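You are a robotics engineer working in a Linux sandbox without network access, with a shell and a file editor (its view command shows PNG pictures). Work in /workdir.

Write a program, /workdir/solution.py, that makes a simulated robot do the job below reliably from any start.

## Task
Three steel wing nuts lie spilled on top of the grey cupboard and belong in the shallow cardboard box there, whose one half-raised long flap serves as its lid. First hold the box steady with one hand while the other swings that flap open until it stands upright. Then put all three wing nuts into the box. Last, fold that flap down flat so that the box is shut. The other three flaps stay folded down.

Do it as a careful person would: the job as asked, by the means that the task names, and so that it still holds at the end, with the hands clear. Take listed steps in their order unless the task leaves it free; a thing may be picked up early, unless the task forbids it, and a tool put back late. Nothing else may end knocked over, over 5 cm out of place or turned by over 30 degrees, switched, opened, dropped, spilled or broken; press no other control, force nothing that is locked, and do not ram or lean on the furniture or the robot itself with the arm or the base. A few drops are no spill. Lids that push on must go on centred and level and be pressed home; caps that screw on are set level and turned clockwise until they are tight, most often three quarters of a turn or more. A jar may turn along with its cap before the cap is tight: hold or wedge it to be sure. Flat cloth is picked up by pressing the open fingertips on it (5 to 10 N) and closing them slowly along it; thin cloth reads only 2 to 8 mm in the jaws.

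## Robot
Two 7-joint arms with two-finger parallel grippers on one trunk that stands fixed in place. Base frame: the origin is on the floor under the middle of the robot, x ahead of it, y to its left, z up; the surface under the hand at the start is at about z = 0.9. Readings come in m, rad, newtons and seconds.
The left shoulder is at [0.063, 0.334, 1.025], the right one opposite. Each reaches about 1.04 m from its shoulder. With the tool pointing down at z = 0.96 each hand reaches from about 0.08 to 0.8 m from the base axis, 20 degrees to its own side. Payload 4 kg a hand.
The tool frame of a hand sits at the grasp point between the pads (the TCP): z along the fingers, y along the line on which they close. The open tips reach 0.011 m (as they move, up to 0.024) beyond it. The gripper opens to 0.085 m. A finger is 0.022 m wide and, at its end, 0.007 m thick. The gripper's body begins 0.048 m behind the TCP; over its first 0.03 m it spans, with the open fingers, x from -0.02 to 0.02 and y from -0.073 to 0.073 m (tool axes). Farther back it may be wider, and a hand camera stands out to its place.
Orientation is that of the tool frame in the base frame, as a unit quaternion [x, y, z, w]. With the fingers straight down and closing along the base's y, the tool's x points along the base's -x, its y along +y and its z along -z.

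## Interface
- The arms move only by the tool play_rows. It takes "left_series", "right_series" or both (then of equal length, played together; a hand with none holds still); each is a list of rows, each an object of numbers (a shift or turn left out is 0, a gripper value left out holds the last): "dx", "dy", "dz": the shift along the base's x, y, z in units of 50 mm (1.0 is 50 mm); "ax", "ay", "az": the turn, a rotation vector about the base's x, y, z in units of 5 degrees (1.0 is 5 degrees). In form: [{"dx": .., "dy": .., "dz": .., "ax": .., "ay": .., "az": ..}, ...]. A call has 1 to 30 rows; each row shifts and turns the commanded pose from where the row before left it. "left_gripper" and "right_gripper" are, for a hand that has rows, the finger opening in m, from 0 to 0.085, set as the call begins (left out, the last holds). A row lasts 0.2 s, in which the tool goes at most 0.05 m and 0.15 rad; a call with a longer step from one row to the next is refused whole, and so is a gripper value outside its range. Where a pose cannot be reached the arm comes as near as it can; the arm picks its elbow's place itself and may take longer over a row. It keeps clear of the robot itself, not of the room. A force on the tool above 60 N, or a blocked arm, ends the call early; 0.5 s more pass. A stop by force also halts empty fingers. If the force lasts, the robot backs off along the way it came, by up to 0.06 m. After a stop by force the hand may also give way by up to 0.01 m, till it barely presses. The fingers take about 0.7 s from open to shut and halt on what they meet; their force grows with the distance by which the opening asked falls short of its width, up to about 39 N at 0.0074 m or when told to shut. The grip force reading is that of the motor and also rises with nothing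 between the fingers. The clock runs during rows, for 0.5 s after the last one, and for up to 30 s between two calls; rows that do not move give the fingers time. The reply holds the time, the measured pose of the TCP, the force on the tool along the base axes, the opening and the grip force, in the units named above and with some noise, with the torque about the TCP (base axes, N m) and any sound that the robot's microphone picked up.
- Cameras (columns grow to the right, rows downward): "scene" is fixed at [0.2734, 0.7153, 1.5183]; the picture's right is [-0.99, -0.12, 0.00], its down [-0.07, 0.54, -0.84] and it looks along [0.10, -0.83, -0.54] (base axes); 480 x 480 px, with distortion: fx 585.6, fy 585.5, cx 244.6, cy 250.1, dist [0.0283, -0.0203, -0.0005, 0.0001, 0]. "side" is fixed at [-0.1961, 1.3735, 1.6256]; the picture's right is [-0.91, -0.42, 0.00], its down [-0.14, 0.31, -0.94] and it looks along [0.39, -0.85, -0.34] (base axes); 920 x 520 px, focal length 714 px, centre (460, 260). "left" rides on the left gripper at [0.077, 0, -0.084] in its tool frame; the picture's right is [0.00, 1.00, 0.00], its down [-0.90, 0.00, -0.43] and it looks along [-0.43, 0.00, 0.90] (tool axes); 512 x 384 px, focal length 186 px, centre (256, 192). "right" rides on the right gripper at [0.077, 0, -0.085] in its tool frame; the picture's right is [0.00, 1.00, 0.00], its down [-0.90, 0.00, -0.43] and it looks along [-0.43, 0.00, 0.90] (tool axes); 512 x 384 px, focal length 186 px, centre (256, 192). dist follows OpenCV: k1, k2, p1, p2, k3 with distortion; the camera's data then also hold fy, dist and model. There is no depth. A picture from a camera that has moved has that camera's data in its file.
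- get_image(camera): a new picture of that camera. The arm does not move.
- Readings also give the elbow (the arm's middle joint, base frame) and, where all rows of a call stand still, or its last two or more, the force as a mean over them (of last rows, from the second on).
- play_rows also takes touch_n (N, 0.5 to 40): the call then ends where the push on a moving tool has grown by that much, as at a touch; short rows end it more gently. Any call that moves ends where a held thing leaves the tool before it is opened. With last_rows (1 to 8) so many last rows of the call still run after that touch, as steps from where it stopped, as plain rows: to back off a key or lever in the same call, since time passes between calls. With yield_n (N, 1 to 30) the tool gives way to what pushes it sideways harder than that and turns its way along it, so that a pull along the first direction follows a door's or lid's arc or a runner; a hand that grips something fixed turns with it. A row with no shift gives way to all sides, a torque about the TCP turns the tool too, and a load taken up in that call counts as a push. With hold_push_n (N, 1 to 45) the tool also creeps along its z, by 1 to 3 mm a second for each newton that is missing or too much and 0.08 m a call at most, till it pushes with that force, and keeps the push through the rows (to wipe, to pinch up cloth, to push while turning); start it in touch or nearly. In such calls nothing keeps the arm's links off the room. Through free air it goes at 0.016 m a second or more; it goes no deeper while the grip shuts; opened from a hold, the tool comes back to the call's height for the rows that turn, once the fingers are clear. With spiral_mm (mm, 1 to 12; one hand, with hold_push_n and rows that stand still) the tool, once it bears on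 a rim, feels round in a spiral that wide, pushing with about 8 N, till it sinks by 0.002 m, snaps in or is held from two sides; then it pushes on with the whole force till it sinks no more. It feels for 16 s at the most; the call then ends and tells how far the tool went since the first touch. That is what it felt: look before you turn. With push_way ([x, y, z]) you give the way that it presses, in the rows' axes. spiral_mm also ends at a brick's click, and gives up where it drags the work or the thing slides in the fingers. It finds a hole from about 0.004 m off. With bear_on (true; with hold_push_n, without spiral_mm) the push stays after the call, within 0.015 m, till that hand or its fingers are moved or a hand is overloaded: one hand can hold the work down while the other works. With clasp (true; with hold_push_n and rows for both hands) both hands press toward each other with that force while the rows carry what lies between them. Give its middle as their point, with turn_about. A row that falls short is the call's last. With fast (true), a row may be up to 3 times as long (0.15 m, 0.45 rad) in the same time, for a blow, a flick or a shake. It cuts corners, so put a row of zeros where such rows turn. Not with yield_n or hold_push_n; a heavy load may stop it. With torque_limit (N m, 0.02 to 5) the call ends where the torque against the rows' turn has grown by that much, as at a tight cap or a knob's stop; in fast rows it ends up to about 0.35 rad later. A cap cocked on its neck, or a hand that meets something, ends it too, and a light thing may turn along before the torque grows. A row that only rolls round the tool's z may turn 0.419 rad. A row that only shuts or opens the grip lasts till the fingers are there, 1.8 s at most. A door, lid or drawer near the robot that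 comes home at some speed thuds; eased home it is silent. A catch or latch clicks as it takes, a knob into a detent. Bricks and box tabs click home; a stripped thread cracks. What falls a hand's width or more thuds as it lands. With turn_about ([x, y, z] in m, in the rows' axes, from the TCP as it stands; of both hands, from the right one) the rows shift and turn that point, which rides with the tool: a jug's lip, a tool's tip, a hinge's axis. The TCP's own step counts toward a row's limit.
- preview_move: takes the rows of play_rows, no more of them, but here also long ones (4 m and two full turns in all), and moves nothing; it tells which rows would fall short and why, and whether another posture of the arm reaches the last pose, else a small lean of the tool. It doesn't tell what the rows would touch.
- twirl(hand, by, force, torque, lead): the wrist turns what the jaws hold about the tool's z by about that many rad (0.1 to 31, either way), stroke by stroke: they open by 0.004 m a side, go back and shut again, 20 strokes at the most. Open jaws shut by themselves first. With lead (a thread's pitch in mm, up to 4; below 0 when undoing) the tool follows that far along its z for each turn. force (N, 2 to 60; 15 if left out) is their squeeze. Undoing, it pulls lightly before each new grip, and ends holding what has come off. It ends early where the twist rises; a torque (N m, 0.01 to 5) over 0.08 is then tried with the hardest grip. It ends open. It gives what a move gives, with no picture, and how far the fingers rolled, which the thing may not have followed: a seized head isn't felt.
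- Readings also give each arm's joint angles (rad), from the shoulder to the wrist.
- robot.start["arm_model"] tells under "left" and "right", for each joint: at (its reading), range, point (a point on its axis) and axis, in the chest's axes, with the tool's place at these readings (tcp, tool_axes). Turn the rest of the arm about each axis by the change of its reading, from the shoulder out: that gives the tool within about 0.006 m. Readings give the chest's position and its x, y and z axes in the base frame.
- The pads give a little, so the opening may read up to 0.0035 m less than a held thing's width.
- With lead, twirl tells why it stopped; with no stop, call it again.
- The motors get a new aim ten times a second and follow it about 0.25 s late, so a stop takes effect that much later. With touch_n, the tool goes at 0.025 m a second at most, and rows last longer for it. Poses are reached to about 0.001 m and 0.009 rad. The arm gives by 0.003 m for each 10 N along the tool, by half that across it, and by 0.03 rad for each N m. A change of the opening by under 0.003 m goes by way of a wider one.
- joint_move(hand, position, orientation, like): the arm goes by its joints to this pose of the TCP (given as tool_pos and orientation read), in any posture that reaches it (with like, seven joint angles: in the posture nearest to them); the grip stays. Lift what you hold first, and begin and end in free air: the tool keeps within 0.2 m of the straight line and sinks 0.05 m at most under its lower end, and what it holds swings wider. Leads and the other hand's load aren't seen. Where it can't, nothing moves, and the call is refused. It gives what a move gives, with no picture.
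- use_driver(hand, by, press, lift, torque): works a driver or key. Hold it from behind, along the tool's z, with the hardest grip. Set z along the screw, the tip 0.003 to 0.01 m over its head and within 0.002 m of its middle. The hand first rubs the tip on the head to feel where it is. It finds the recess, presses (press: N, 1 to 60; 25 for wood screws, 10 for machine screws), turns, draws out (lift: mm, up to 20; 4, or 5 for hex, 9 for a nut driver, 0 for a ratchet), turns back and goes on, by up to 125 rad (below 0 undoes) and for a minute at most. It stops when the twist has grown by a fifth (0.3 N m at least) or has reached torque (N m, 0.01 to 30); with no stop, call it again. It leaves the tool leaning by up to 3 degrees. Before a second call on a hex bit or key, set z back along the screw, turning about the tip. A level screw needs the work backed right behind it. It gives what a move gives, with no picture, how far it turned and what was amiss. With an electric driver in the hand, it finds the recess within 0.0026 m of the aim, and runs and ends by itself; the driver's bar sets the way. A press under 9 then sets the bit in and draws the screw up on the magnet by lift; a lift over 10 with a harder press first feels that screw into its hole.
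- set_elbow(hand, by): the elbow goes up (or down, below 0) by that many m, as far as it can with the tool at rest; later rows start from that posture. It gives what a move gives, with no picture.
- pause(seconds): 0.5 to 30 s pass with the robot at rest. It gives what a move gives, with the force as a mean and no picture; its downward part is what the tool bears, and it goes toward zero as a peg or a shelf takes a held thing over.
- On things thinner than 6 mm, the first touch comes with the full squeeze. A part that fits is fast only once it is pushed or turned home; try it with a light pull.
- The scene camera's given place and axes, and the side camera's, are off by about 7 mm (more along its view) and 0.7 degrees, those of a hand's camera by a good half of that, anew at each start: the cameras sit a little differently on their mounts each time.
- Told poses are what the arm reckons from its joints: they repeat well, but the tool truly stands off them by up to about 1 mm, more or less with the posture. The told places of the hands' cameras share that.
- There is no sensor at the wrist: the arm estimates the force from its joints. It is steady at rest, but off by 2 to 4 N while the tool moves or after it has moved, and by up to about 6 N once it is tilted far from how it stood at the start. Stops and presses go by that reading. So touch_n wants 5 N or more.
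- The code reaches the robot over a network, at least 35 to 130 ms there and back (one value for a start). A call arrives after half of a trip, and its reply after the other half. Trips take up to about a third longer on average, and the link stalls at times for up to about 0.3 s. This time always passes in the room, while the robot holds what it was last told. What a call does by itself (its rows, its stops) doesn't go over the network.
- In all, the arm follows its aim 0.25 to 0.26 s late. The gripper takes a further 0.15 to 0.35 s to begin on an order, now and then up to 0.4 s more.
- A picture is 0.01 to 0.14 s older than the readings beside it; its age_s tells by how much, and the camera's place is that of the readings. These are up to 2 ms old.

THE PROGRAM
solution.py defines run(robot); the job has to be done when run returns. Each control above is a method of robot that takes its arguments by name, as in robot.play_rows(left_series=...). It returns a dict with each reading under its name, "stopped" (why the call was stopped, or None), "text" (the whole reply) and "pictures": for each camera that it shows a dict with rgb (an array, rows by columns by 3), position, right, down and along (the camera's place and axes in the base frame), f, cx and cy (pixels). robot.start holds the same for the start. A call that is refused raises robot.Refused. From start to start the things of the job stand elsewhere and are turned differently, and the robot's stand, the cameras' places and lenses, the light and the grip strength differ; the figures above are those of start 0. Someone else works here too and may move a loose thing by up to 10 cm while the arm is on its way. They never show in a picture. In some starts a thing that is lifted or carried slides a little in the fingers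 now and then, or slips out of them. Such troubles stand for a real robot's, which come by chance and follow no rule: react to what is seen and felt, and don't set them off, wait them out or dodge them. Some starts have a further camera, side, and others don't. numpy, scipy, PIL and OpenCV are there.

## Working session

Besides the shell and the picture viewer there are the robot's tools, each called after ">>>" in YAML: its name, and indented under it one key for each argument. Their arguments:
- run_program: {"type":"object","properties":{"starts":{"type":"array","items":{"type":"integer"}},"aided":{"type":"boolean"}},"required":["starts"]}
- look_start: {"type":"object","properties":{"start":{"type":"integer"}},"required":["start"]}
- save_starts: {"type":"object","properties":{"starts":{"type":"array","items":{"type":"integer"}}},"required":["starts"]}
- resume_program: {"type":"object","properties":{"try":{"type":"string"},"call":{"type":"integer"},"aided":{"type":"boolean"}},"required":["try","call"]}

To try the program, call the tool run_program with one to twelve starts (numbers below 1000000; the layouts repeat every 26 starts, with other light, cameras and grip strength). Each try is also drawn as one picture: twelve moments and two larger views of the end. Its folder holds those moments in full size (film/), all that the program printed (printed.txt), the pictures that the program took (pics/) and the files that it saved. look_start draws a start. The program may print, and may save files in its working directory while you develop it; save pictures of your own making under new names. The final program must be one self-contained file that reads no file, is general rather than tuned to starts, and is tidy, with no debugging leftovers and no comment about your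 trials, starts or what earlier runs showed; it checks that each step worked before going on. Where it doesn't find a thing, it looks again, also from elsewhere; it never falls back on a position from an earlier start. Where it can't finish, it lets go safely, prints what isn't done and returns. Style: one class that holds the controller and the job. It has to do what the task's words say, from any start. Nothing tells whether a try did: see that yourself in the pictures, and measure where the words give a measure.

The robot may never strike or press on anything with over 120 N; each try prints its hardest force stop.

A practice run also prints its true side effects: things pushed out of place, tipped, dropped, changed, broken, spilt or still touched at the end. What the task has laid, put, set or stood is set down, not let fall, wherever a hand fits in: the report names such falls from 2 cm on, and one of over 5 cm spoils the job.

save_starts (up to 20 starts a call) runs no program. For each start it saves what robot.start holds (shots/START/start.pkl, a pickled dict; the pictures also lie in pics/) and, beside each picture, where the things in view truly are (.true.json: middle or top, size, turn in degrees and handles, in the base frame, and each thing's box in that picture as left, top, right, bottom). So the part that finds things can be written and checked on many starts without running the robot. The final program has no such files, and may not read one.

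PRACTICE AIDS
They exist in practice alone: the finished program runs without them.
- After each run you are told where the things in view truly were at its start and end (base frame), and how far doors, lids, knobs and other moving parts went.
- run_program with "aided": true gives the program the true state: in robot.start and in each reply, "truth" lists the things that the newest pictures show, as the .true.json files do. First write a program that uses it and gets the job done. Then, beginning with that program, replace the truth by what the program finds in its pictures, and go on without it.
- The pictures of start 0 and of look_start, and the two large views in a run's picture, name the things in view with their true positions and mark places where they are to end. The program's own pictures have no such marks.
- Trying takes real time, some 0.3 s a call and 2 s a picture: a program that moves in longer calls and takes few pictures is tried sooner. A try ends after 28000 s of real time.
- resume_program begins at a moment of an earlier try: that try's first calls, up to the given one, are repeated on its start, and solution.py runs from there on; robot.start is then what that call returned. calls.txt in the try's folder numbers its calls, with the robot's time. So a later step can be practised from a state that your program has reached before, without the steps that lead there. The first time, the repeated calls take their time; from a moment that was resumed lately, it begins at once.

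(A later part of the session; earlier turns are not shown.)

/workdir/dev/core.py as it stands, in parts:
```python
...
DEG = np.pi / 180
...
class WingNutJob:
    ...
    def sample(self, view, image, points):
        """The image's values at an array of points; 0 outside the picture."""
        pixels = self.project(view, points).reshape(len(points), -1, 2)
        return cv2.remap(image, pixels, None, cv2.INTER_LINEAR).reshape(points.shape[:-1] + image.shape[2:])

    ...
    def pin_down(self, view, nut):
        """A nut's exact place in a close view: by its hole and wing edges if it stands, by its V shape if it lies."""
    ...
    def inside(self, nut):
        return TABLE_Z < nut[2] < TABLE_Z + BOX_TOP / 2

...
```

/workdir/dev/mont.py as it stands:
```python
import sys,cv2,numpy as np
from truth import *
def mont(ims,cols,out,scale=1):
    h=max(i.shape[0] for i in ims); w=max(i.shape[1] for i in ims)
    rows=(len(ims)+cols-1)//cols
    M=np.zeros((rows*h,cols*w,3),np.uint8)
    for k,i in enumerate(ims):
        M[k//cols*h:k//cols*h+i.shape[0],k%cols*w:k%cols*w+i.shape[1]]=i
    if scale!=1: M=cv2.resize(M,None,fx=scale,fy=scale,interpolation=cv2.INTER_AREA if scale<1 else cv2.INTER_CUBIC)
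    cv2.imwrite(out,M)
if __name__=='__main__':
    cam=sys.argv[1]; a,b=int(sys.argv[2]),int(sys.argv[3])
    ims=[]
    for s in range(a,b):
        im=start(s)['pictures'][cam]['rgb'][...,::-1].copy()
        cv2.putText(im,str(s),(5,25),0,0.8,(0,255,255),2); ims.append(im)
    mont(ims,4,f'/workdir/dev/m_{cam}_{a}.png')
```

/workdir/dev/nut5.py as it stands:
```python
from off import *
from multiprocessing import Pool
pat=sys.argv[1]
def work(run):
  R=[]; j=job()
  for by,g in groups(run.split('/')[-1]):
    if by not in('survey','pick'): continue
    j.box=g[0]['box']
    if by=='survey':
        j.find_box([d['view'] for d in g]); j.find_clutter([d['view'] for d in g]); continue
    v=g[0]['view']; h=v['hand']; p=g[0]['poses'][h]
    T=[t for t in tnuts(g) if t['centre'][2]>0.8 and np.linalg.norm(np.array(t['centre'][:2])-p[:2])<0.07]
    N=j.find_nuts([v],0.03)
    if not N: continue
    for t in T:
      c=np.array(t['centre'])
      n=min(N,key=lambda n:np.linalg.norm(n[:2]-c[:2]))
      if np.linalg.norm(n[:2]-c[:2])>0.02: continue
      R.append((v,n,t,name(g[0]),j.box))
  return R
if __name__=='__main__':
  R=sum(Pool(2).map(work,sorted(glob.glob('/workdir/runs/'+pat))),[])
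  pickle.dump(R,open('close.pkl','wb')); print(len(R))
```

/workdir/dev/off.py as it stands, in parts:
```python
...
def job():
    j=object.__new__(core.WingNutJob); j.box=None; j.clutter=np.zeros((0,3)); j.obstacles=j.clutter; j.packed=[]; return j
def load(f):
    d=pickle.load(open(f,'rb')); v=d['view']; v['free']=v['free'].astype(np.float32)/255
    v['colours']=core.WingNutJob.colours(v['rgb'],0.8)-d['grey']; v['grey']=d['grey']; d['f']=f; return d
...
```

>>> run_program:
  starts: [13,22,4,7]
  aided: true

```text
start 13: the program ran to its end; ended at 334 s after 200 calls; force stops 0; side effects: none; picture: runs/011_start13/film.png
truly, at the start (base frame, m): sample carton middle [0.674, -0.101, 0.937], turned 91.0 degrees; sample carton front flap middle [0.743, -0.1, 1.011], turned to 45.0 degrees (shut 90.0, open 0.0); wing nut middle [0.388, 0.076, 0.91], turned -120.0 degrees; wing nut middle [0.438, -0.009, 0.91], turned 91.0 degrees; wing nut middle [0.361, 0.233, 0.91], turned -61.0 degrees; glue remover spray trigger middle [0.628, 0.271, 1.08], turned to -0.0 degrees (shut 0.0, open 20.0); glue remover spray middle [0.628, 0.241, 1.012], turned -90.0 degrees; measuring jug middle [0.438, 0.401, 0.972], turned -90.0 degrees; sample carton back flap middle [0.618, -0.101, 0.982], turned to 84.0 degrees (shut 90.0, open 0.0); sample carton right flap middle [0.672, 0.062, 0.972], turned to 89.4 degrees (shut 90.0, open 0.0); sample carton left flap middle [0.676, -0.264, 0.972], turned to 89.4 degrees (shut 90.0, open 0.0)
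truly, at the end (base frame, m): sample carton middle [0.681, -0.102, 0.937], turned 90.0 degrees; sample carton front flap middle [0.785, -0.103, 1.024], turned to -1.4 degrees (shut 90.0, open 0.0); wing nut middle [0.726, -0.093, 0.918], turned 0.0 degrees; wing nut middle [0.727, -0.141, 0.918], turned 179.0 degrees; wing nut middle [0.498, 0.332, 0.911], turned -56.0 degrees; measuring jug middle [0.438, 0.401, 0.972], turned -90.0 degrees; gear oil bottle middle [0.458, 0.58, 1.011], turned -90.0 degrees; glue remover spray trigger middle [0.628, 0.271, 1.08], turned to -0.0 degrees (shut 0.0, open 20.0); glue remover spray middle [0.628, 0.241, 1.012], turned -90.0 degrees
truly, parts that move: sample carton front flap turns from 90 (shut) to 0 (open) degrees: 45 at the start, -1.4 to 45 on the way, -1.4 at the end; glue remover spray trigger turns from 0 (shut) to 20 (open) degrees: -0 at the start, -0 to -0 on the way, -0 at the end; sample carton back flap turns from 90 (shut) to 0 (open) degrees: 84 at the start, 84 to 90.6 on the way, 90.5 at the end; sample carton right flap turns from 90 (shut) to 0 (open) degrees: 89.4 at the start, 89.4 to 90.1 on the way, 89.9 at the end; sample carton left flap turns from 90 (shut) to 0 (open) degrees: 89.4 at the start, 89.4 to 90.1 on the way, 89.9 at the end
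Not done: 1 of the wing nuts could not be put into the box, and its lid is open.

start 22: the program ran to its end; ended at 472 s after 270 calls; force stops 0; side effects: wing nut was dropped, not set down; wing nut was let fall 21 cm into its place; picture: runs/011_start22/film.png
truly, at the start (base frame, m): sample carton middle [0.681, -0.137, 0.937], turned 88.0 degrees; sample carton front flap middle [0.75, -0.139, 1.011], turned to 45.0 degrees (shut 90.0, open 0.0); wing nut middle [0.418, -0.223, 0.91], turned -173.0 degrees; sample carton top [0.681, -0.137, 0.908], turned 88.0 degrees; wing nut middle [0.473, -0.094, 0.91], turned 70.0 degrees; wing nut middle [0.405, 0.246, 0.91], turned -37.0 degrees; sample carton back flap middle [0.625, -0.135, 0.982], turned to 84.0 degrees (shut 90.0, open 0.0); glue remover spray trigger middle [0.67, 0.235, 1.08], turned to -0.0 degrees (shut 0.0, open 20.0); measuring jug middle [0.48, 0.365, 0.972], turned -90.0 degrees; sample carton left flap middle [0.676, -0.3, 0.972], turned to 89.4 degrees (shut 90.0, open 0.0); glue remover spray middle [0.67, 0.205, 1.012], turned -90.0 degrees; sample carton right flap middle [0.686, 0.026, 0.972], turned to 89.4 degrees (shut 90.0, open 0.0)
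truly, at the end (base frame, m): sample carton middle [0.683, -0.137, 0.937], turned 88.0 degrees; sample carton front flap middle [0.738, -0.139, 0.977], turned to 90.5 degrees (shut 90.0, open 0.0); wing nut middle [0.725, -0.276, 0.964], turned 125.0 degrees; sample carton top [0.683, -0.137, 0.908], turned 88.0 degrees; wing nut middle [0.727, -0.119, 0.918], turned 177.0 degrees; wing nut middle [0.724, -0.172, 0.913], turned -161.0 degrees; measuring jug middle [0.48, 0.365, 0.972], turned -90.0 degrees; lid middle [0.5, 0.544, 1.115], turned -90.0 degrees; gear oil bottle middle [0.5, 0.544, 1.011], turned -90.0 degrees; glue remover spray trigger middle [0.67, 0.235, 1.08], turned to -0.0 degrees (shut 0.0, open 20.0)
truly, parts that move: sample carton front flap turns from 90 (shut) to 0 (open) degrees: 45 at the start, -1 to 90.6 on the way, 90.5 at the end; sample carton back flap turns from 90 (shut) to 0 (open) degrees: 84 at the start, 84 to 90.6 on the way, 90.4 at the end; glue remover spray trigger turns from 0 (shut) to 20 (open) degrees: -0 at the start, -0 to -0 on the way, -0 at the end; sample carton left flap turns from 90 (shut) to 0 (open) degrees: 89.4 at the start, 89.4 to 101.9 on the way, 101.9 at the end; sample carton right flap turns from 90 (shut) to 0 (open) degrees: 89.4 at the start, 89.4 to 90.1 on the way, 90.1 at the end
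Not sure: 1 of the wing nuts can be seen neither in the box nor on the cupboard.

start 4: the program ran to its end; ended at 395 s after 234 calls; force stops 0; side effects: wing nut on the floor; picture: runs/011_start4/film.png
truly, at the start (base frame, m): sample carton middle [0.56, -0.105, 0.937], turned 90.0 degrees; sample carton front flap middle [0.629, -0.105, 1.011], turned to 45.0 degrees (shut 90.0, open 0.0); wing nut middle [0.417, -0.083, 0.91], turned 93.0 degrees; wing nut middle [0.453, 0.132, 0.91], turned -170.0 degrees; wing nut middle [0.472, 0.214, 0.91], turned 78.0 degrees; sample carton back flap middle [0.504, -0.105, 0.982], turned to 84.0 degrees (shut 90.0, open 0.0); sample carton left flap middle [0.56, -0.268, 0.972], turned to 89.4 degrees (shut 90.0, open 0.0); glue remover spray trigger middle [0.62, 0.215, 1.08], turned to -0.0 degrees (shut 0.0, open 20.0); sample carton right flap middle [0.56, 0.058, 0.972], turned to 89.4 degrees (shut 90.0, open 0.0); measuring jug middle [0.43, 0.344, 0.972], turned -90.0 degrees; glue remover spray middle [0.62, 0.184, 1.012], turned -90.0 degrees; lid middle [0.45, 0.525, 1.115], turned -90.0 degrees
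truly, at the end (base frame, m): sample carton middle [0.562, -0.105, 0.937], turned 91.0 degrees; sample carton front flap middle [0.666, -0.104, 1.024], turned to -1.2 degrees (shut 90.0, open 0.0); wing nut middle [0.594, -0.068, 0.914], turned 6.0 degrees; wing nut middle [-0.047, 0.618, 0.006], turned -131.0 degrees; wing nut middle [0.448, -0.187, 0.906], turned -90.0 degrees; lid middle [0.45, 0.525, 1.115], turned -90.0 degrees; measuring jug middle [0.43, 0.344, 0.972], turned -90.0 degrees; gear oil bottle middle [0.45, 0.525, 1.011], turned -90.0 degrees; sample carton left flap middle [0.564, -0.268, 0.972], turned to 90.0 degrees (shut 90.0, open 0.0); glue remover spray trigger middle [0.62, 0.215, 1.08], turned to -0.0 degrees (shut 0.0, open 20.0); sample carton back flap middle [0.507, -0.105, 0.977], turned to 90.6 degrees (shut 90.0, open 0.0); glue remover spray middle [0.62, 0.184, 1.012], turned -90.0 degrees
truly, parts that move: sample carton front flap turns from 90 (shut) to 0 (open) degrees: 45 at the start, -1.2 to 45 on the way, -1.2 at the end; sample carton back flap turns from 90 (shut) to 0 (open) degrees: 84 at the start, 84 to 90.6 on the way, 90.6 at the end; sample carton left flap turns from 90 (shut) to 0 (open) degrees: 89.4 at the start, 89.4 to 90 on the way, 90 at the end; glue remover spray trigger turns from 0 (shut) to 20 (open) degrees: -0 at the start, -0 to -0 on the way, -0 at the end; sample carton right flap turns from 90 (shut) to 0 (open) degrees: 89.4 at the start, 89.4 to 90 on the way, 90 at the end
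Not done: 2 of the wing nuts could not be put into the box, and its lid is open.

start 7: the program ran to its end; ended at 493 s after 287 calls; force stops 1, the hardest at 79 N; side effects: none; picture: runs/011_start7/film.png
truly, at the start (base frame, m): sample carton middle [0.61, -0.166, 0.937], turned 90.0 degrees; sample carton front flap middle [0.679, -0.166, 1.011], turned to 45.0 degrees (shut 90.0, open 0.0); wing nut middle [0.44, -0.113, 0.91], turned -54.0 degrees; wing nut middle [0.363, 0.096, 0.91], turned -47.0 degrees; wing nut middle [0.524, 0.139, 0.91], turned -54.0 degrees; sample carton back flap middle [0.554, -0.166, 0.982], turned to 84.0 degrees (shut 90.0, open 0.0); measuring jug middle [0.48, 0.285, 0.972], turned -90.0 degrees; sample carton left flap middle [0.61, -0.329, 0.972], turned to 89.4 degrees (shut 90.0, open 0.0); glue remover spray trigger middle [0.67, 0.155, 1.08], turned to -0.0 degrees (shut 0.0, open 20.0); sample carton right flap middle [0.61, -0.003, 0.972], turned to 89.4 degrees (shut 90.0, open 0.0); glue remover spray middle [0.67, 0.125, 1.012], turned -90.0 degrees; lid middle [0.5, 0.464, 1.115], turned -90.0 degrees; gear oil bottle middle [0.5, 0.464, 1.011], turned -90.0 degrees
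truly, at the end (base frame, m): sample carton middle [0.613, -0.166, 0.937], turned 90.0 degrees; sample carton front flap middle [0.668, -0.166, 0.977], turned to 90.6 degrees (shut 90.0, open 0.0); wing nut middle [0.645, -0.235, 0.913], turned 171.0 degrees; wing nut middle [0.644, -0.198, 0.914], turned 171.0 degrees; wing nut middle [0.647, -0.131, 0.918], turned -179.0 degrees; lid middle [0.5, 0.464, 1.115], turned -90.0 degrees; measuring jug middle [0.48, 0.285, 0.972], turned -90.0 degrees; gear oil bottle middle [0.5, 0.464, 1.011], turned -90.0 degrees; sample carton back flap middle [0.557, -0.165, 0.977], turned to 90.4 degrees (shut 90.0, open 0.0); sample carton left flap middle [0.613, -0.329, 0.972], turned to 90.0 degrees (shut 90.0, open 0.0); glue remover spray trigger middle [0.67, 0.155, 1.08], turned to -0.0 degrees (shut 0.0, open 20.0)
truly, parts that move: sample carton front flap turns from 90 (shut) to 0 (open) degrees: 45 at the start, -0.3 to 90.6 on the way, 90.6 at the end; sample carton back flap turns from 90 (shut) to 0 (open) degrees: 84 at the start, 84 to 90.6 on the way, 90.4 at the end; sample carton left flap turns from 90 (shut) to 0 (open) degrees: 89.4 at the start, 89.4 to 90.7 on the way, 90 at the end; glue remover spray trigger turns from 0 (shut) to 20 (open) degrees: -0 at the start, -0 to -0 on the way, -0 at the end; sample carton right flap turns from 90 (shut) to 0 (open) degrees: 89.4 at the start, 89.4 to 90.7 on the way, 90 at the end
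```

```bash
cd /workdir; n=$(grep -n "stopped" runs/011_start7/log.txt | grep -v TOUCH | head -1 | cut -d: -f1); sed -n "$((n-22)),$((n+8))p" runs/011_start7/log.txt | cut -c1-290 | sed 's/  */ /g'
```

```text
 8.8 parked [ 0.2 -0.2 0.2 1.5 0. 1.8 2.5] [-0.1 -0.2 -0. 1.5 -0. 1.8 2.5]
 11.7 play left 8 0.085 None [ 0.36 0.04 1.2 10.099 -0.084 0.345] w 0.0853 F [-0.8, 1.3, 1.3] J [ 0.6 0.2 -0.3 1.2 0.2 1.7 2.2] E1.44 
 11.7 play right 5 0.085 None [ 0.359 -0.269 1.2 9.751 0.251 -14.65 ] w 0.0853 F [-0.3, 0.0, -0.8] J [ 0.1 -0.1 -0.1 1.5 0. 1.6 2.7] E1.44 
 11.7 look 1 left
 11.7 look 2 right
 14.2 play left 5 0.085 None [ 0.52 0.129 1.199 14.818 -0.045 -0.347] w 0.0853 F [-0.2, 0.8, 2.6] J [ 0.3 0.3 -0.2 1. 0.2 1.6 2.6] E1.43 
 14.2 play right 4 0.085 None [ 0.501 -0.2 1.2 15.195 0.13 -5.09 ] w 0.0853 F [-1.1, -0.4, -0.6] J [ 0.2 0.2 -0.2 1.2 0.1 1.5 2.7] E1.44 
 14.2 look 3 left
 14.2 look 4 right
 15.8 play left 5 0.085 None [ 0.5 0.311 1.2 15.307 -0.103 19.989] w 0.0853 F [-0.1, 0.1, 1.3] J [-0. 0.1 -0.1 1.3 0. 1.5 2.7] E1.44 
 15.8 look 5 left
 18.2 play left 5 0.085 None [ 0.342 0.28 1.2 4.747 0.141 20.056] w 0.0853 F [-0.8, -0.7, 0.5] J [ 0. -0.1 -0.1 1.5 0. 1.7 2.6] E1.44 
 18.2 play right 5 0.085 None [ 0.361 -0.08 1.2 10.212 -0.24 -0.115] w 0.0853 F [-1.0, 0.9, 0.1] J [ 0.5 0.1 -0.4 1.3 0.2 1.7 2.3] E1.44 
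 18.2 look 6 left
 18.2 look 7 right
 18.2 box 7 [ 0.61 -0.168 -0.185 43.622] match 0.98 true ([0.61, -0.166], 0.0, [45.0]) 0.3s
 21.2 play right 5 None None [ 0.359 -0.269 1.201 10.047 -0.135 -14.65 ] w 0.0853 F [0.4, 0.5, -0.6] J [ 0.1 -0.1 -0.1 1.5 0. 1.6 2.7] E1.44 
 25.6 play left 15 0.04 None [ 0.491 -0.058 1.023 39.842 0.105 89.828] w 0.0405 F [-0.7, 2.3, 2.0] J [ 0.8 0.5 -0.4 1.6 1. 1. -0. ] E1.40 
 25.6 look 8 right
 25.6 box 1 [ 0.609 -0.169 0.013 46.978] match 0.99 true ([0.61, -0.166], 0.0, [45.0]) 0.0s
 27.7 play left 4 None None [ 0.502 -0.058 0.994 39.842 -0.331 90. ] w 0.0405 F [0.5, 2.2, 1.4] J [ 0.8 0.5 -0.3 1.7 1. 0.9 -0.1] E1.40 
 30.6 play left 16 None 6 [ 0.502 -0.058 0.982 40.202 -0.061 89.827] w 0.0407 F [-0.5, 3.5, 4.6] J [ 0.8 0.5 -0.3 1.7 1.1 0.9 -0.1] E1.39 stopped in row 11 (left hand): TOUCH heard: thud
 32.4 play left 5 0.031 None [ 0.503 -0.058 0.985 40.97 -0.217 90.086] w 0.0312 F [0.7, 2.9, 4.2] J [ 0.8 0.5 -0.3 1.7 1.1 0.9 -0.2] E1.39 stopped in row 5 (left hand): the held thing left the tool
 32.4 HOLD [0.7, 2.9, 4.2] 0.0312
 33.7 play left 4 0.045 None [ 0.491 -0.058 1.03 40.97 -0.217 90.086] w 0.0452 F [-0.1, 3.6, 1.6] J [ 0.8 0.4 -0.3 1.6 1. 1. -0.1] E1.41 
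 37.8 play left 13 None None [ 0.28 0.329 1.2 -0.144 0.075 34.913] w 0.0452 F [-0.4, -0.2, 0.8] J [ 0.2 -0.2 0.2 1.5 0. 1.8 2.5] E1.44 
 37.8 play right 5 None None [ 0.279 -0.331 1.2 0.041 -0.253 -34.913] w 0.0853 F [0.1, -0.5, 0.3] J [ 0. -0.2 0. 1.5 0. 1.8 2.5] E1.44 
 37.8 parked [ 0.2 -0.2 0.2 1.5 0. 1.8 2.5] [ 0. -0.2 0. 1.5 0. 1.8 2.5]
 40.9 play left 9 0.085 None [ 0.375 0.022 1.2 10.327 -0.219 0.115] w 0.0853 F [-0.5, 1.4, 1.5] J [ 0.6 0.2 -0.3 1.1 0.2 1.7 2.2] E1.43 
 40.9 play right 5 0.085 None [ 0.375 -0.289 1.2 9.875 0.31 -15.106] w 0.0853 F [-0.1, 0.1, -1.2] J [ 0.1 -0.1 -0. 1.5 0. 1.6 2.7] E1.44 
 40.9 look 9 left
```

```bash
cd /workdir; for s in 22 4 13; do echo == $s; grep "pinned\|PICKED\|PLACED\|NO ROUTE\|FUMBLED\|left the tool\| true (\[[^]]*,[^]]*,[^]]*\], [-0-9.]*, [0-9]*) \|reach" runs/011_start$s/log.txt | cut -c1-200 | sed 's/  */ /g' | awk '{k=$0; sub(/^ ?[0-9.]+ /,"",k); if (k ~ /^true/) { if (k==last) next; last=k }; print}' ; done
```

```text
== 22
 64.6 true ([0.418, -0.223, 0.91], -173.0, 0) ([0.473, -0.094, 0.91], 70.0, 0) ([0.405, 0.246, 0.91], -37.0, 0)
 72.4 true ([0.418, -0.223, 0.91], -173.0, 0) ([0.456, -0.015, 0.91], 61.0, 0) ([0.405, 0.246, 0.91], -37.0, 0)
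 72.4 pinned [ 0.457 -0.016 0.9 66. 0.373]
 74.2 pinned [ 0.457 -0.016 0.9 60. 0.263]
 81.4 PICKED True 0.0125
 88.2 FUMBLED
 89.6 true ([0.418, -0.223, 0.91], -173.0, 0) ([0.64, -0.139, 0.988], 177.0, 1) ([0.405, 0.246, 0.91], -37.0, 0)
 99.0 pinned [ 0.407 0.245 0.9 144. 0.178]
 107.7 PICKED True 0.0125
 112.2 FUMBLED
 112.2 NO ROUTE right [ 0.56 -0.086 0.96 0.249 -0.007 -0.036] [ 0.732 -0.153 1.05 0.209 -0.008 -0.248]
 115.3 play right 16 None None [ 0.648 -0.121 1.2 13.208 -0.566 -8.895] w 0.0299 F [0.5, -1.2, 0.5] J [ 0.4 0.8 -0.7 0.1 0.7 2. 2.6] E1.30 right hand out of reach, approached as far as the
 115.3 true ([0.418, -0.223, 0.91], -173.0, 0) ([0.64, -0.139, 0.988], 177.0, 1) ([0.558, -0.114, 0.905], 35.0, 114)
 124.4 pinned [ 0.419 -0.223 0.9 6. 0.206]
 132.0 PICKED True 0.014
 132.0 NO ROUTE right [ 0.419 -0.223 0.951 -0.006 0.006 -0.158] [ 0.716 -0.302 1.015 0.25 -0.01 -0.038]
 136.1 play right 20 None None [ 0.689 -0.296 1.199 13.196 -0.664 -2.769] w 0.014 F [2.6, -0.5, 0.7] J [ 0.1 0.9 -0.2 0. 0.2 2. 3. ] E1.30 right hand out of reach, approached as far as the 
 138.1 FUMBLED
 140.3 true ([0.724, -0.275, 0.971], 124.0, 118) ([0.64, -0.139, 0.988], 177.0, 1) ([0.558, -0.114, 0.905], 35.0, 114)
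 166.0 pinned [ 0.558 -0.111 0.9 36. 0.13 ]
 174.2 PICKED True 0.0088
 177.8 FUMBLED
 177.8 NO ROUTE right [ 0.549 -0.235 0.96 0.252 -0.015 -0.042] [ 0.733 -0.153 1.05 0.209 -0.008 -0.25 ]
 181.1 play right 17 None None [ 0.665 -0.181 1.201 12.869 -0.452 -10.159] w 0.0299 F [-0.1, -1.0, 1.0] J [ 0.3 0.8 -0.1 0.1 0.2 2. 2.7] E1.31 right hand out of reach, approached as far
 181.1 true ([0.725, -0.275, 0.971], 124.0, 118) ([0.641, -0.139, 0.988], 177.0, 1) ([0.543, -0.209, 0.905], -136.0, 114)
 188.7 pinned [ 0.452 -0.063 0.9 108. 0.122]
 199.4 PICKED False 0.0341
 206.4 pinned [ 0.545 -0.269 0.9 42. 0.062]
 208.3 pinned [ 0.55 -0.27 0.9 42. 0.057]
 219.6 PICKED False 0.0533
 239.1 pinned [ 0.64 -0.139 0.979 174. 0.303]
 246.4 PICKED True 0.0127
 249.6 FUMBLED
 251.2 true ([0.725, -0.275, 0.971], 124.0, 118) ([0.626, -0.239, 0.988], -179.0, 1) ([0.543, -0.209, 0.905], -136.0, 114)
 259.4 pinned [ 0.543 -0.214 0.9 48. 0.231]
 262.2 pinned [ 0.541 -0.214 0.9 30. 0.257]
 269.6 PICKED True 0.0148
 280.6 PLACED True
 281.7 true ([0.725, -0.275, 0.971], 124.0, 118) ([0.626, -0.239, 0.988], -179.0, 1) ([0.724, -0.172, 0.913], -161.0, 114)
 289.1 PICKED False 0.0356
 312.9 pinned [ 0.626 -0.239 0.979 0. 0.302]
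 314.5 pinned [ 0.626 -0.239 0.979 0. 0.297]
 322.7 PICKED True 0.014
 332.7 PLACED True
 333.8 true ([0.725, -0.275, 0.971], 124.0, 118) ([0.727, -0.119, 0.918], 177.0, 0) ([0.724, -0.172, 0.913], -161.0, 114)
 356.3 pinned [ 0.449 -0.067 0.9 6. 0.114]
 360.2 pinned [ 0.447 -0.062 0.9 174. 0.107]
 370.2 PICKED False 0.0341
 393.2 PICKED False 0.0341
 415.2 pinned [ 0.716 0.086 0.9 24. 0.224]
 415.2 PICKED False 0.0341
 461.2 NO ROUTE right [ 0.707 -0.233 1.054 0.528 -0.017 -0.302] [ 0.521 -0.192 1.19 0.436 -0.019 -0.045]
== 4
 60.9 true ([0.417, -0.083, 0.91], 93.0, 0) ([0.453, 0.132, 0.91], -170.0, 0) ([0.472, 0.214, 0.91], 78.0, 0)
 68.7 pinned [ 0.418 -0.082 0.9 174. 0.142]
 76.9 PICKED True 0.0076
 80.8 FUMBLED
 82.0 true ([0.499, -0.118, 0.984], -131.0, 114) ([0.453, 0.132, 0.91], -170.0, 0) ([0.472, 0.214, 0.91], 78.0, 0)
 89.8 pinned [ 0.453 0.132 0.9 12. 0.26 ]
 96.9 PICKED True 0.0375
 103.0 FUMBLED
 103.0 NO ROUTE left [ 0.435 -0.059 0.961 0.251 -0.001 0.01 ] [ 0.609 -0.097 1.05 0.209 0.001 0.213]
 106.5 play left 15 None None [ 0.514 -0.077 1.199 13.345 -0.119 5.886] w 0.0375 F [-0.2, 0.0, 1.2] J [ 0.8 0.8 -0.6 0.2 0.7 2. 2.3] E1.31 left hand out of reach, approached as far as the a
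 106.5 true ([0.499, -0.118, 0.984], -131.0, 114) ([0.517, -0.077, 1.185], 94.0, 25) ([0.472, 0.214, 0.91], 78.0, 0)
 114.1 true ([0.499, -0.118, 0.984], -131.0, 114) ([0.478, 0.208, 0.972], 164.0, 15) ([0.472, 0.214, 0.91], 78.0, 0)
 114.1 pinned [ 0.472 0.213 0.9 72. 0.284]
 121.5 PICKED True 0.0373
 121.5 NO ROUTE left [ 0.476 0.211 0.951 -0.14 0.049 1.256] [0.599 0.053 1.015 0.25 0.001 0.003]
 130.0 FUMBLED
 130.0 NO ROUTE left [ 0.599 0.053 1.015 0.249 -0.003 0.012] [ 0.609 -0.097 1.05 0.209 0.001 0.213]
 133.2 play left 13 None None [ 0.597 0.015 1.2 13.686 -0.175 3.349] w 0.0373 F [-0.2, -1.0, -0.6] J [ 0.6 0.9 -0.2 0. 0.3 2.1 2.6] E1.30 left hand out of reach, approached as far as the
 133.2 true ([0.499, -0.118, 0.984], -131.0, 114) ([0.598, 0.015, 1.191], 93.0, 26) ([0.472, 0.213, 0.91], 78.0, 0)
 147.5 true ([0.499, -0.118, 0.984], -131.0, 114) ([-0.047, 0.618, 0.006], -131.0, 90) ([0.472, 0.213, 0.91], 78.0, 0)
 155.6 pinned [ 0.472 0.212 0.9 72. 0.307]
 157.5 pinned [ 0.471 0.212 0.9 78. 0.315]
 160.0 pinned [ 0.471 0.211 0.9 78. 0.23 ]
 167.2 PICKED True 0.0129
 172.9 FUMBLED
 172.9 NO ROUTE left [ 0.429 -0.208 0.959 0.251 0.004 0.002] [ 0.61 -0.097 1.05 0.209 0.001 0.213]
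 175.1 play left 17 None None [ 0.424 -0.208 1.133 14.364 0.129 0.116] w 0.0299 F [0.9, -0.2, -0.4] J [ 1.1 1. -0.4 0.1 0.6 2. 2.2] E1.27 left hand out of reach, approached as far as the 
 175.1 true ([0.499, -0.118, 0.984], -131.0, 114) ([-0.047, 0.618, 0.006], -131.0, 90) ([0.442, -0.191, 0.905], -75.0, 114)
 183.0 pinned [ 0.498 -0.119 0.979 102. 0.166]
 185.4 pinned [ 0.499 -0.12 0.979 54. 0.13 ]
 188.0 pinned [ 0.498 -0.119 0.979 96. 0.186]
 190.3 pinned [ 0.498 -0.115 0.979 60. 0.119]
 192.5 pinned [ 0.496 -0.119 0.979 108. 0.177]
 192.5 PICKED False 0.0336
 199.7 pinned [ 0.394 -0.06 0.9 156. 0.17 ]
 201.9 pinned [ 0.392 -0.065 0.9 96. 0.113]
 204.1 pinned [ 0.394 -0.064 0.9 12. 0.182]
 213.9 PICKED False 0.034
 234.5 pinned [ 0.438 -0.187 0.9 54. 0.151]
 243.1 play right 3 None None [ 0.425 -0.19 0.938 23.22 3.636 8.788] w 0.0 F [-0.4, -0.2, -0.6] J [ 0.1 0.1 -0.3 2.2 0.4 0.4 2.5] E1.44 stopped in row 3 (right hand): the held thing left t
 246.8 PICKED False 0.0531
 252.7 true ([0.502, -0.118, 0.984], -131.0, 114) ([-0.047, 0.618, 0.006], -131.0, 90) ([0.448, -0.187, 0.906], -90.0, 90)
 252.7 pinned [ 0.499 -0.118 0.979 54. 0.169]
 259.9 PICKED True 0.0085
 266.2 FUMBLED
 267.6 true ([0.506, -0.203, 0.985], -1.0, 90) ([-0.047, 0.618, 0.006], -131.0, 90) ([0.448, -0.187, 0.906], -90.0, 90)
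 273.9 pinned [ 0.396 -0.067 0.9 6. 0.171]
 284.0 PICKED False 0.034
 304.2 pinned [ 0.507 -0.207 0.979 12. 0.307]
 306.5 pinned [ 0.505 -0.206 0.979 6. 0.309]
 313.9 PICKED True 0.0161
 323.7 PLACED True
 325.8 true ([0.594, -0.068, 0.914], 6.0, 90) ([-0.047, 0.618, 0.006], -131.0, 90) ([0.448, -0.187, 0.906], -90.0, 90)
 333.9 PICKED False 0.034
 359.3 pinned [ 0.396 -0.068 0.9 0. 0.169]
 369.3 PICKED False 0.034
 390.2 PICKED False 0.0345
== 13
 55.1 true ([0.388, 0.076, 0.91], -120.0, 0) ([0.438, -0.009, 0.91], 91.0, 0) ([0.361, 0.233, 0.91], -61.0, 0)
 65.4 pinned [ 0.36 0.234 0.9 120. 0.269]
 67.4 pinned [ 0.361 0.233 0.9 120. 0.209]
 76.9 PICKED False 0.034
 84.6 true ([0.388, 0.076, 0.91], -120.0, 0) ([0.438, -0.009, 0.91], 91.0, 0) ([0.383, 0.17, 0.91], -58.0, 0)
 84.6 pinned [ 0.437 -0.007 0.9 90. 0.251]
 92.7 PICKED True 0.0124
 99.4 FUMBLED
 100.8 true ([0.388, 0.076, 0.91], -120.0, 0) ([0.636, -0.104, 0.988], -180.0, 1) ([0.383, 0.17, 0.91], -58.0, 0)
 112.7 pinned [ 0.387 0.077 0.9 60. 0.264]
 120.8 PICKED True 0.0124
 127.1 FUMBLED
 127.1 NO ROUTE right [ 0.554 -0.054 0.96 0.251 0.004 -0.002] [ 0.728 -0.113 1.05 0.209 0.001 -0.206]
 130.0 play right 16 None None [ 0.632 -0.082 1.199 13.234 0.178 -5.425] w 0.0299 F [1.5, 0.6, -0.1] J [ 0.4 0.8 -0.5 0.1 0.6 2. 2.6] E1.31 right hand out of reach, approached as far as the
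 130.0 true ([0.547, -0.053, 0.91], 9.0, 0) ([0.641, -0.104, 0.988], 179.0, 1) ([0.383, 0.17, 0.91], -58.0, 0)
 152.3 pinned [ 0.382 0.17 0.9 120. 0.231]
 160.6 PICKED True 0.0124
 160.6 NO ROUTE right [ 0.382 0.17 0.951 -0.002 -0.003 -1.044] [ 0.722 -0.265 1.015 0.25 -0.002 -0.009]
 163.8 play right 26 None None [ 0.382 0.17 1.14 0.058 0.099 -60.257] w 0.0124 F [0.3, -2.5, -1.7] J [ 1. 0.8 -0. 0.2 0. 2.1 1.1] E1.30 right hand out of reach, approached as far
 165.7 FUMBLED
 168.9 true ([0.547, -0.053, 0.91], 9.0, 0) ([0.641, -0.104, 0.988], 179.0, 1) ([0.498, 0.332, 0.911], -56.0, 50)
 175.9 pinned [ 0.547 -0.054 0.9 6. 0.231]
 183.1 PICKED True 0.0124
 186.4 FUMBLED
 186.4 NO ROUTE right [ 0.551 -0.203 0.959 0.247 -0.001 -0.012] [ 0.733 -0.115 1.05 0.209 -0.002 -0.218]
 189.7 play right 17 None None [ 0.659 -0.151 1.201 13.344 -0.123 -7.966] w 0.0299 F [0.9, 1.1, -0.3] J [ 0.3 0.8 -0.2 0.1 0.3 2. 2.7] E1.31 right hand out of reach, approached as far as the
 189.7 true ([0.554, -0.204, 0.91], -5.0, 0) ([0.641, -0.104, 0.988], 179.0, 1) ([0.498, 0.332, 0.911], -56.0, 50)
 197.4 pinned [ 0.64 -0.104 0.979 0. 0.258]
 205.2 PICKED True 0.0124
 209.8 FUMBLED
 211.5 true ([0.554, -0.204, 0.91], -5.0, 0) ([0.629, -0.204, 0.988], 180.0, 1) ([0.498, 0.332, 0.911], -56.0, 50)
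 235.6 pinned [ 0.628 -0.203 0.979 0. 0.256]
 243.9 PICKED True 0.0124
 253.4 PLACED True
 254.4 true ([0.554, -0.204, 0.91], -5.0, 0) ([0.727, -0.141, 0.918], 179.0, 0) ([0.498, 0.332, 0.911], -56.0, 50)
 263.2 pinned [ 0.554 -0.204 0.9 174. 0.205]
 271.6 PICKED True 0.0124
 282.3 PLACED True
 283.5 true ([0.726, -0.093, 0.918], 0.0, 0) ([0.727, -0.141, 0.918], 179.0, 0) ([0.498, 0.332, 0.911], -56.0, 50)
```

```bash
cd /workdir; n=$(grep -n "stopped" runs/011_start7/log.txt | grep -v "TOUCH\|left the tool" | head -1 | cut -d: -f1); sed -n "$((n-26)),$((n+8))p" runs/011_start7/log.txt | cut -c1-330 | sed 's/  */ /g'; echo; grep " box [27]" runs/011_start13/log.txt | cut -c1-120
```

```text
 130.7 play right 9 None None [ 0.485 -0.117 0.959 14.364 -0.086 0.231] w 0.0125 F [0.3, 1.0, -0.6] J [ 0. 0.4 -0.8 1.8 0.6 0.9 2.1] E1.41 
 132.8 play right 5 0.03 None [ 0.486 -0.117 0.959 14.364 -0.215 0.116] w 0.0295 F [-0.6, 0.0, -1.2] J [ 0. 0.4 -0.8 1.8 0.6 0.9 2.1] E1.41 
 132.8 FUMBLED
 135.0 play right 8 None None [ 0.66 -0.178 1.049 12.147 0.26 -11.662] w 0.0295 F [-0.3, -0.2, -1.9] J [-0. 0.7 -0.7 1. 0.5 1.4 2.4] E1.35 
 135.0 look 29 right
 135.0 nuts [ 0.569 -0.167 0.979 -7.5 0.213] +0 0.5s
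 135.0 true ([0.568, -0.167, 0.988], -5.0, 1) ([0.463, -0.093, 0.905], 43.0, 114) ([0.524, 0.139, 0.91], -54.0, 0)
 135.0 grasp left [ 0.521 0.138 0.9 -60. 0.157] 6.9 [ 0.521 0.138 0.926 -0. 0. 120. ] w0.034 room 0.010 0.0s
 135.0 drop left 0.012 10.8 [ 0.051 -0.041 0.037] [ 10.013 -23.994 12.032] room 0.004 0.3s
 135.0 grasp right [ 0.521 0.138 0.9 -60. 0.157] 12.3 [ 0.519 0.136 0.927 5.657 5.657 -225. ] w0.036 room 0.016 0.0s
 135.0 drop right 0.012 -2.0 [0.03 0.036 0.032] [0. 0. 0.032] room 0.012 0.0s
 139.4 play right 11 None None [ 0.281 -0.329 1.201 -0.322 -0.259 -35.022] w 0.0295 F [0.9, 0.6, -0.9] J [-0.7 -0.2 -0.5 1.5 -0.1 1.8 2.7] E1.43 
 142.7 parked [-0. -0.2 -0. 1.5 0. 1.8 2.5] [-0.1 -0.2 -0. 1.5 -0. 1.8 2.6]
 142.7 grasp right [ 0.521 0.138 0.9 -60. 0.157] 11.8 [ 0.519 0.136 0.927 5.657 5.657 -225. ] w0.036 room 0.016 0.0s
 149.1 play right 27 0.035835123713895786 None [ 0.515 0.129 0.986 6.121 5.789 -224.948] w 0.0356 F [0.7, 0.2, -1.4] J [ 0.8 0.8 -0.1 0.9 0.1 1.3 -1.6] E1.33 
 149.1 look 30 right
 149.1 nuts [ 0.527 0.138 0.9 -52.5 0.272] +2 0.5s
 149.1 true ([0.568, -0.167, 0.988], -5.0, 1) ([0.463, -0.093, 0.905], 43.0, 114) ([0.524, 0.139, 0.91], -54.0, 0)
 149.1 pinned [ 0.526 0.138 0.9 126. 0.272]
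 149.1 grasp right [ 0.526 0.138 0.9 126. 0.272] 8.4 [ 0.524 0.137 0.927 6.472 4.702 -234. ] w0.034 room 0.011 0.0s
 151.7 play right 5 0.034 None [ 0.52 0.134 0.962 6.506 4.662 -234.158] w 0.0344 F [0.3, 0.5, -1.2] J [ 0.8 0.8 -0. 0.9 0. 1.3 -1.8] E1.32 
 153.8 play right 8 None 8 [ 0.524 0.137 0.927 6.506 4.662 -234.158] w 0.0344 F [-0.1, -0.2, -0.6] J [ 0.8 0.8 -0. 1. 0. 1.2 -1.8] E1.31 
 156.0 play right 5 0 None [ 0.524 0.137 0.927 6.558 4.763 -234.158] w 0.0127 F [0.6, -0.8, -0.3] J [ 0.8 0.8 -0. 1. 0. 1.2 -1.8] E1.31 
 157.2 play right 3 None None [ 0.521 0.134 0.952 6.537 4.793 -233.644] w 0.0127 F [0.1, 0.9, -2.0] J [ 0.8 0.8 -0. 1. 0. 1.2 -1.7] E1.32 
 157.2 PICKED True 0.0127
 157.2 NO ROUTE right [ 0.521 0.134 0.952 0.114 0.084 -4.078] [ 0.65 -0.328 1.015 0.25 0. 0.001]
 163.1 play right 45 None None [ 0.56 -0.007 1.005 11.166 -2.714 -163.935] w 0.0125 F [-2.6, 0.1, 5.6] J [ 0.6 0.6 -0.1 1.1 0.2 1.3 -0.4] E1.37 stopped in row 15 (right hand): the force on the tool passed its limit at 79 N (the readings are from after the stop)
 165.9 play right 5 0.03 None [ 0.56 -0.007 1.005 11.262 -2.596 -164.049] w 0.0295 F [-0.1, -0.2, 0.9] J [ 0.6 0.6 -0.1 1.1 0.2 1.3 -0.4] E1.37 
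 165.9 FUMBLED
 170.8 play right 21 None None [ 0.661 -0.177 1.047 12.223 -0.119 -11.891] w 0.0295 F [0.3, 1.1, -1.6] J [-0. 0.7 -0.7 1. 0.5 1.4 2.4] E1.35 
 170.8 look 31 right
 170.8 nuts [ 0.571 -0.167 0.979 -7.5 0.214] [ 0.584 -0.051 0.979 -82.5 0.202] +0 0.4s
 170.8 true ([0.568, -0.166, 0.988], -5.0, 1) ([0.463, -0.093, 0.905], 43.0, 114) ([0.584, -0.049, 0.988], 93.0, 1)
 174.1 play right 11 None None [ 0.281 -0.329 1.199 0.104 0.328 -35.166] w 0.0295 F [0.3, 0.1, -1.0] J [-0.7 -0.2 -0.5 1.5 -0.1 1.8 2.7] E1.43 
 176.5 parked [-0. -0.2 -0. 1.5 0. 1.8 2.5] [-0.1 -0.2 -0. 1.5 -0. 1.8 2.6]

  11.7 box 7 [ 0.676 -0.103  0.424 42.932] match 0.99 true ([0.674, -0.101], 1.0, [45.0]) 0.3s
  40.6 box 2 [ 0.676 -0.102  0.296 -2.103] match 1.00 true ([0.676, -0.101], 0.0, [-1.4]) 0.1s
  55.1 box 7 [ 0.678 -0.103  0.212 -4.69 ] match 0.99 true ([0.676, -0.101], 0.0, [-1.4]) 0.3s
 143.2 box 7 [ 0.683 -0.105 -0.511 -5.317] match 0.99 true ([0.681, -0.102], 0.0, [-1.4]) 0.3s
 225.1 box 7 [ 0.683 -0.105 -0.476 -4.555] match 0.99 true ([0.681, -0.102], 0.0, [-1.4]) 0.3s
 297.4 box 7 [ 0.684 -0.105 -0.246 -5.024] match 0.99 true ([0.681, -0.102], 0.0, [-1.4]) 0.4s
 311.1 box 7 [ 0.683 -0.105 -0.522 -4.781] match 0.99 true ([0.681, -0.102], 0.0, [-1.4]) 0.3s
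 328.1 box 7 [ 0.683 -0.105 -0.386 -4.881] match 0.99 true ([0.681, -0.102], 0.0, [-1.4]) 0.3s
```

```bash
cd /workdir/dev; python3 nut5.py '0[01][67901]*'; cat > nut8.py <<'E'
from off import *
j=job(); R=pickle.load(open('close.pkl','rb')); out=[]; A=[];B=[]
def err(n,t): return np.linalg.norm(n[:2]-t['centre'][:2])*1e3, abs((n[3]/DEG-t['yaw']+90)%180-90)
for v,n0,t,nm,j.box in R:
    if j.inside(n0): continue
    n=j.pin_down(v,n0); e=err(n,t); c=np.array(t['centre']); (A if t['tilt']<20 else B).append(e)
    if e[0]<5 and e[1]<13: continue
    P=np.r_[c[:2],n[2]]+np.stack(np.meshgrid(np.arange(-40,40)*.001,np.arange(-40,40)*.001,0.009,indexing='ij'),-1)[:,:,0]
    a=np.clip(j.sample(v,v['rgb'],P)[...,::-1]*1.4,0,255).astype(np.uint8)
    a=cv2.resize(a,None,fx=2,fy=2,interpolation=cv2.INTER_CUBIC); im=a.copy()
    for q,y,col in((c[:2],t['yaw']*DEG,(0,255,0)),(n[:2],n[3],(0,0,255))):
        q=(q-c[:2])*2000+80.5; d=np.array([np.cos(y),np.sin(y)])*38
        cv2.line(im,tuple(np.int32(q-d)[::-1].tolist()),tuple(np.int32(q+d)[::-1].tolist()),col,1); cv2.circle(im,tuple(np.int32(q)[::-1].tolist()),3,col,-1)
    im=np.hstack([a,im]); cv2.putText(im,'%s t%d e%.0f y%.0f %s'%(nm.replace('_start',' '),t['tilt'],*e,np.round(getattr(j,'dbg',0),2)),(2,12),0,.42,(0,255,255)); out.append(im)
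print(len(A),np.percentile(A,[50,90,100],axis=0).T,len(B),np.percentile(B,[50,90,100],axis=0).T,len(out))
mont(out,5,'a.png')
E
python3 nut8.py
```

```text
161
120 [[ 1.185  2.064  8.08 ]
 [ 2.     3.    88.   ]] 35 [[ 3.353  5.047  5.946]
 [ 6.    45.4   59.   ]] 15
```

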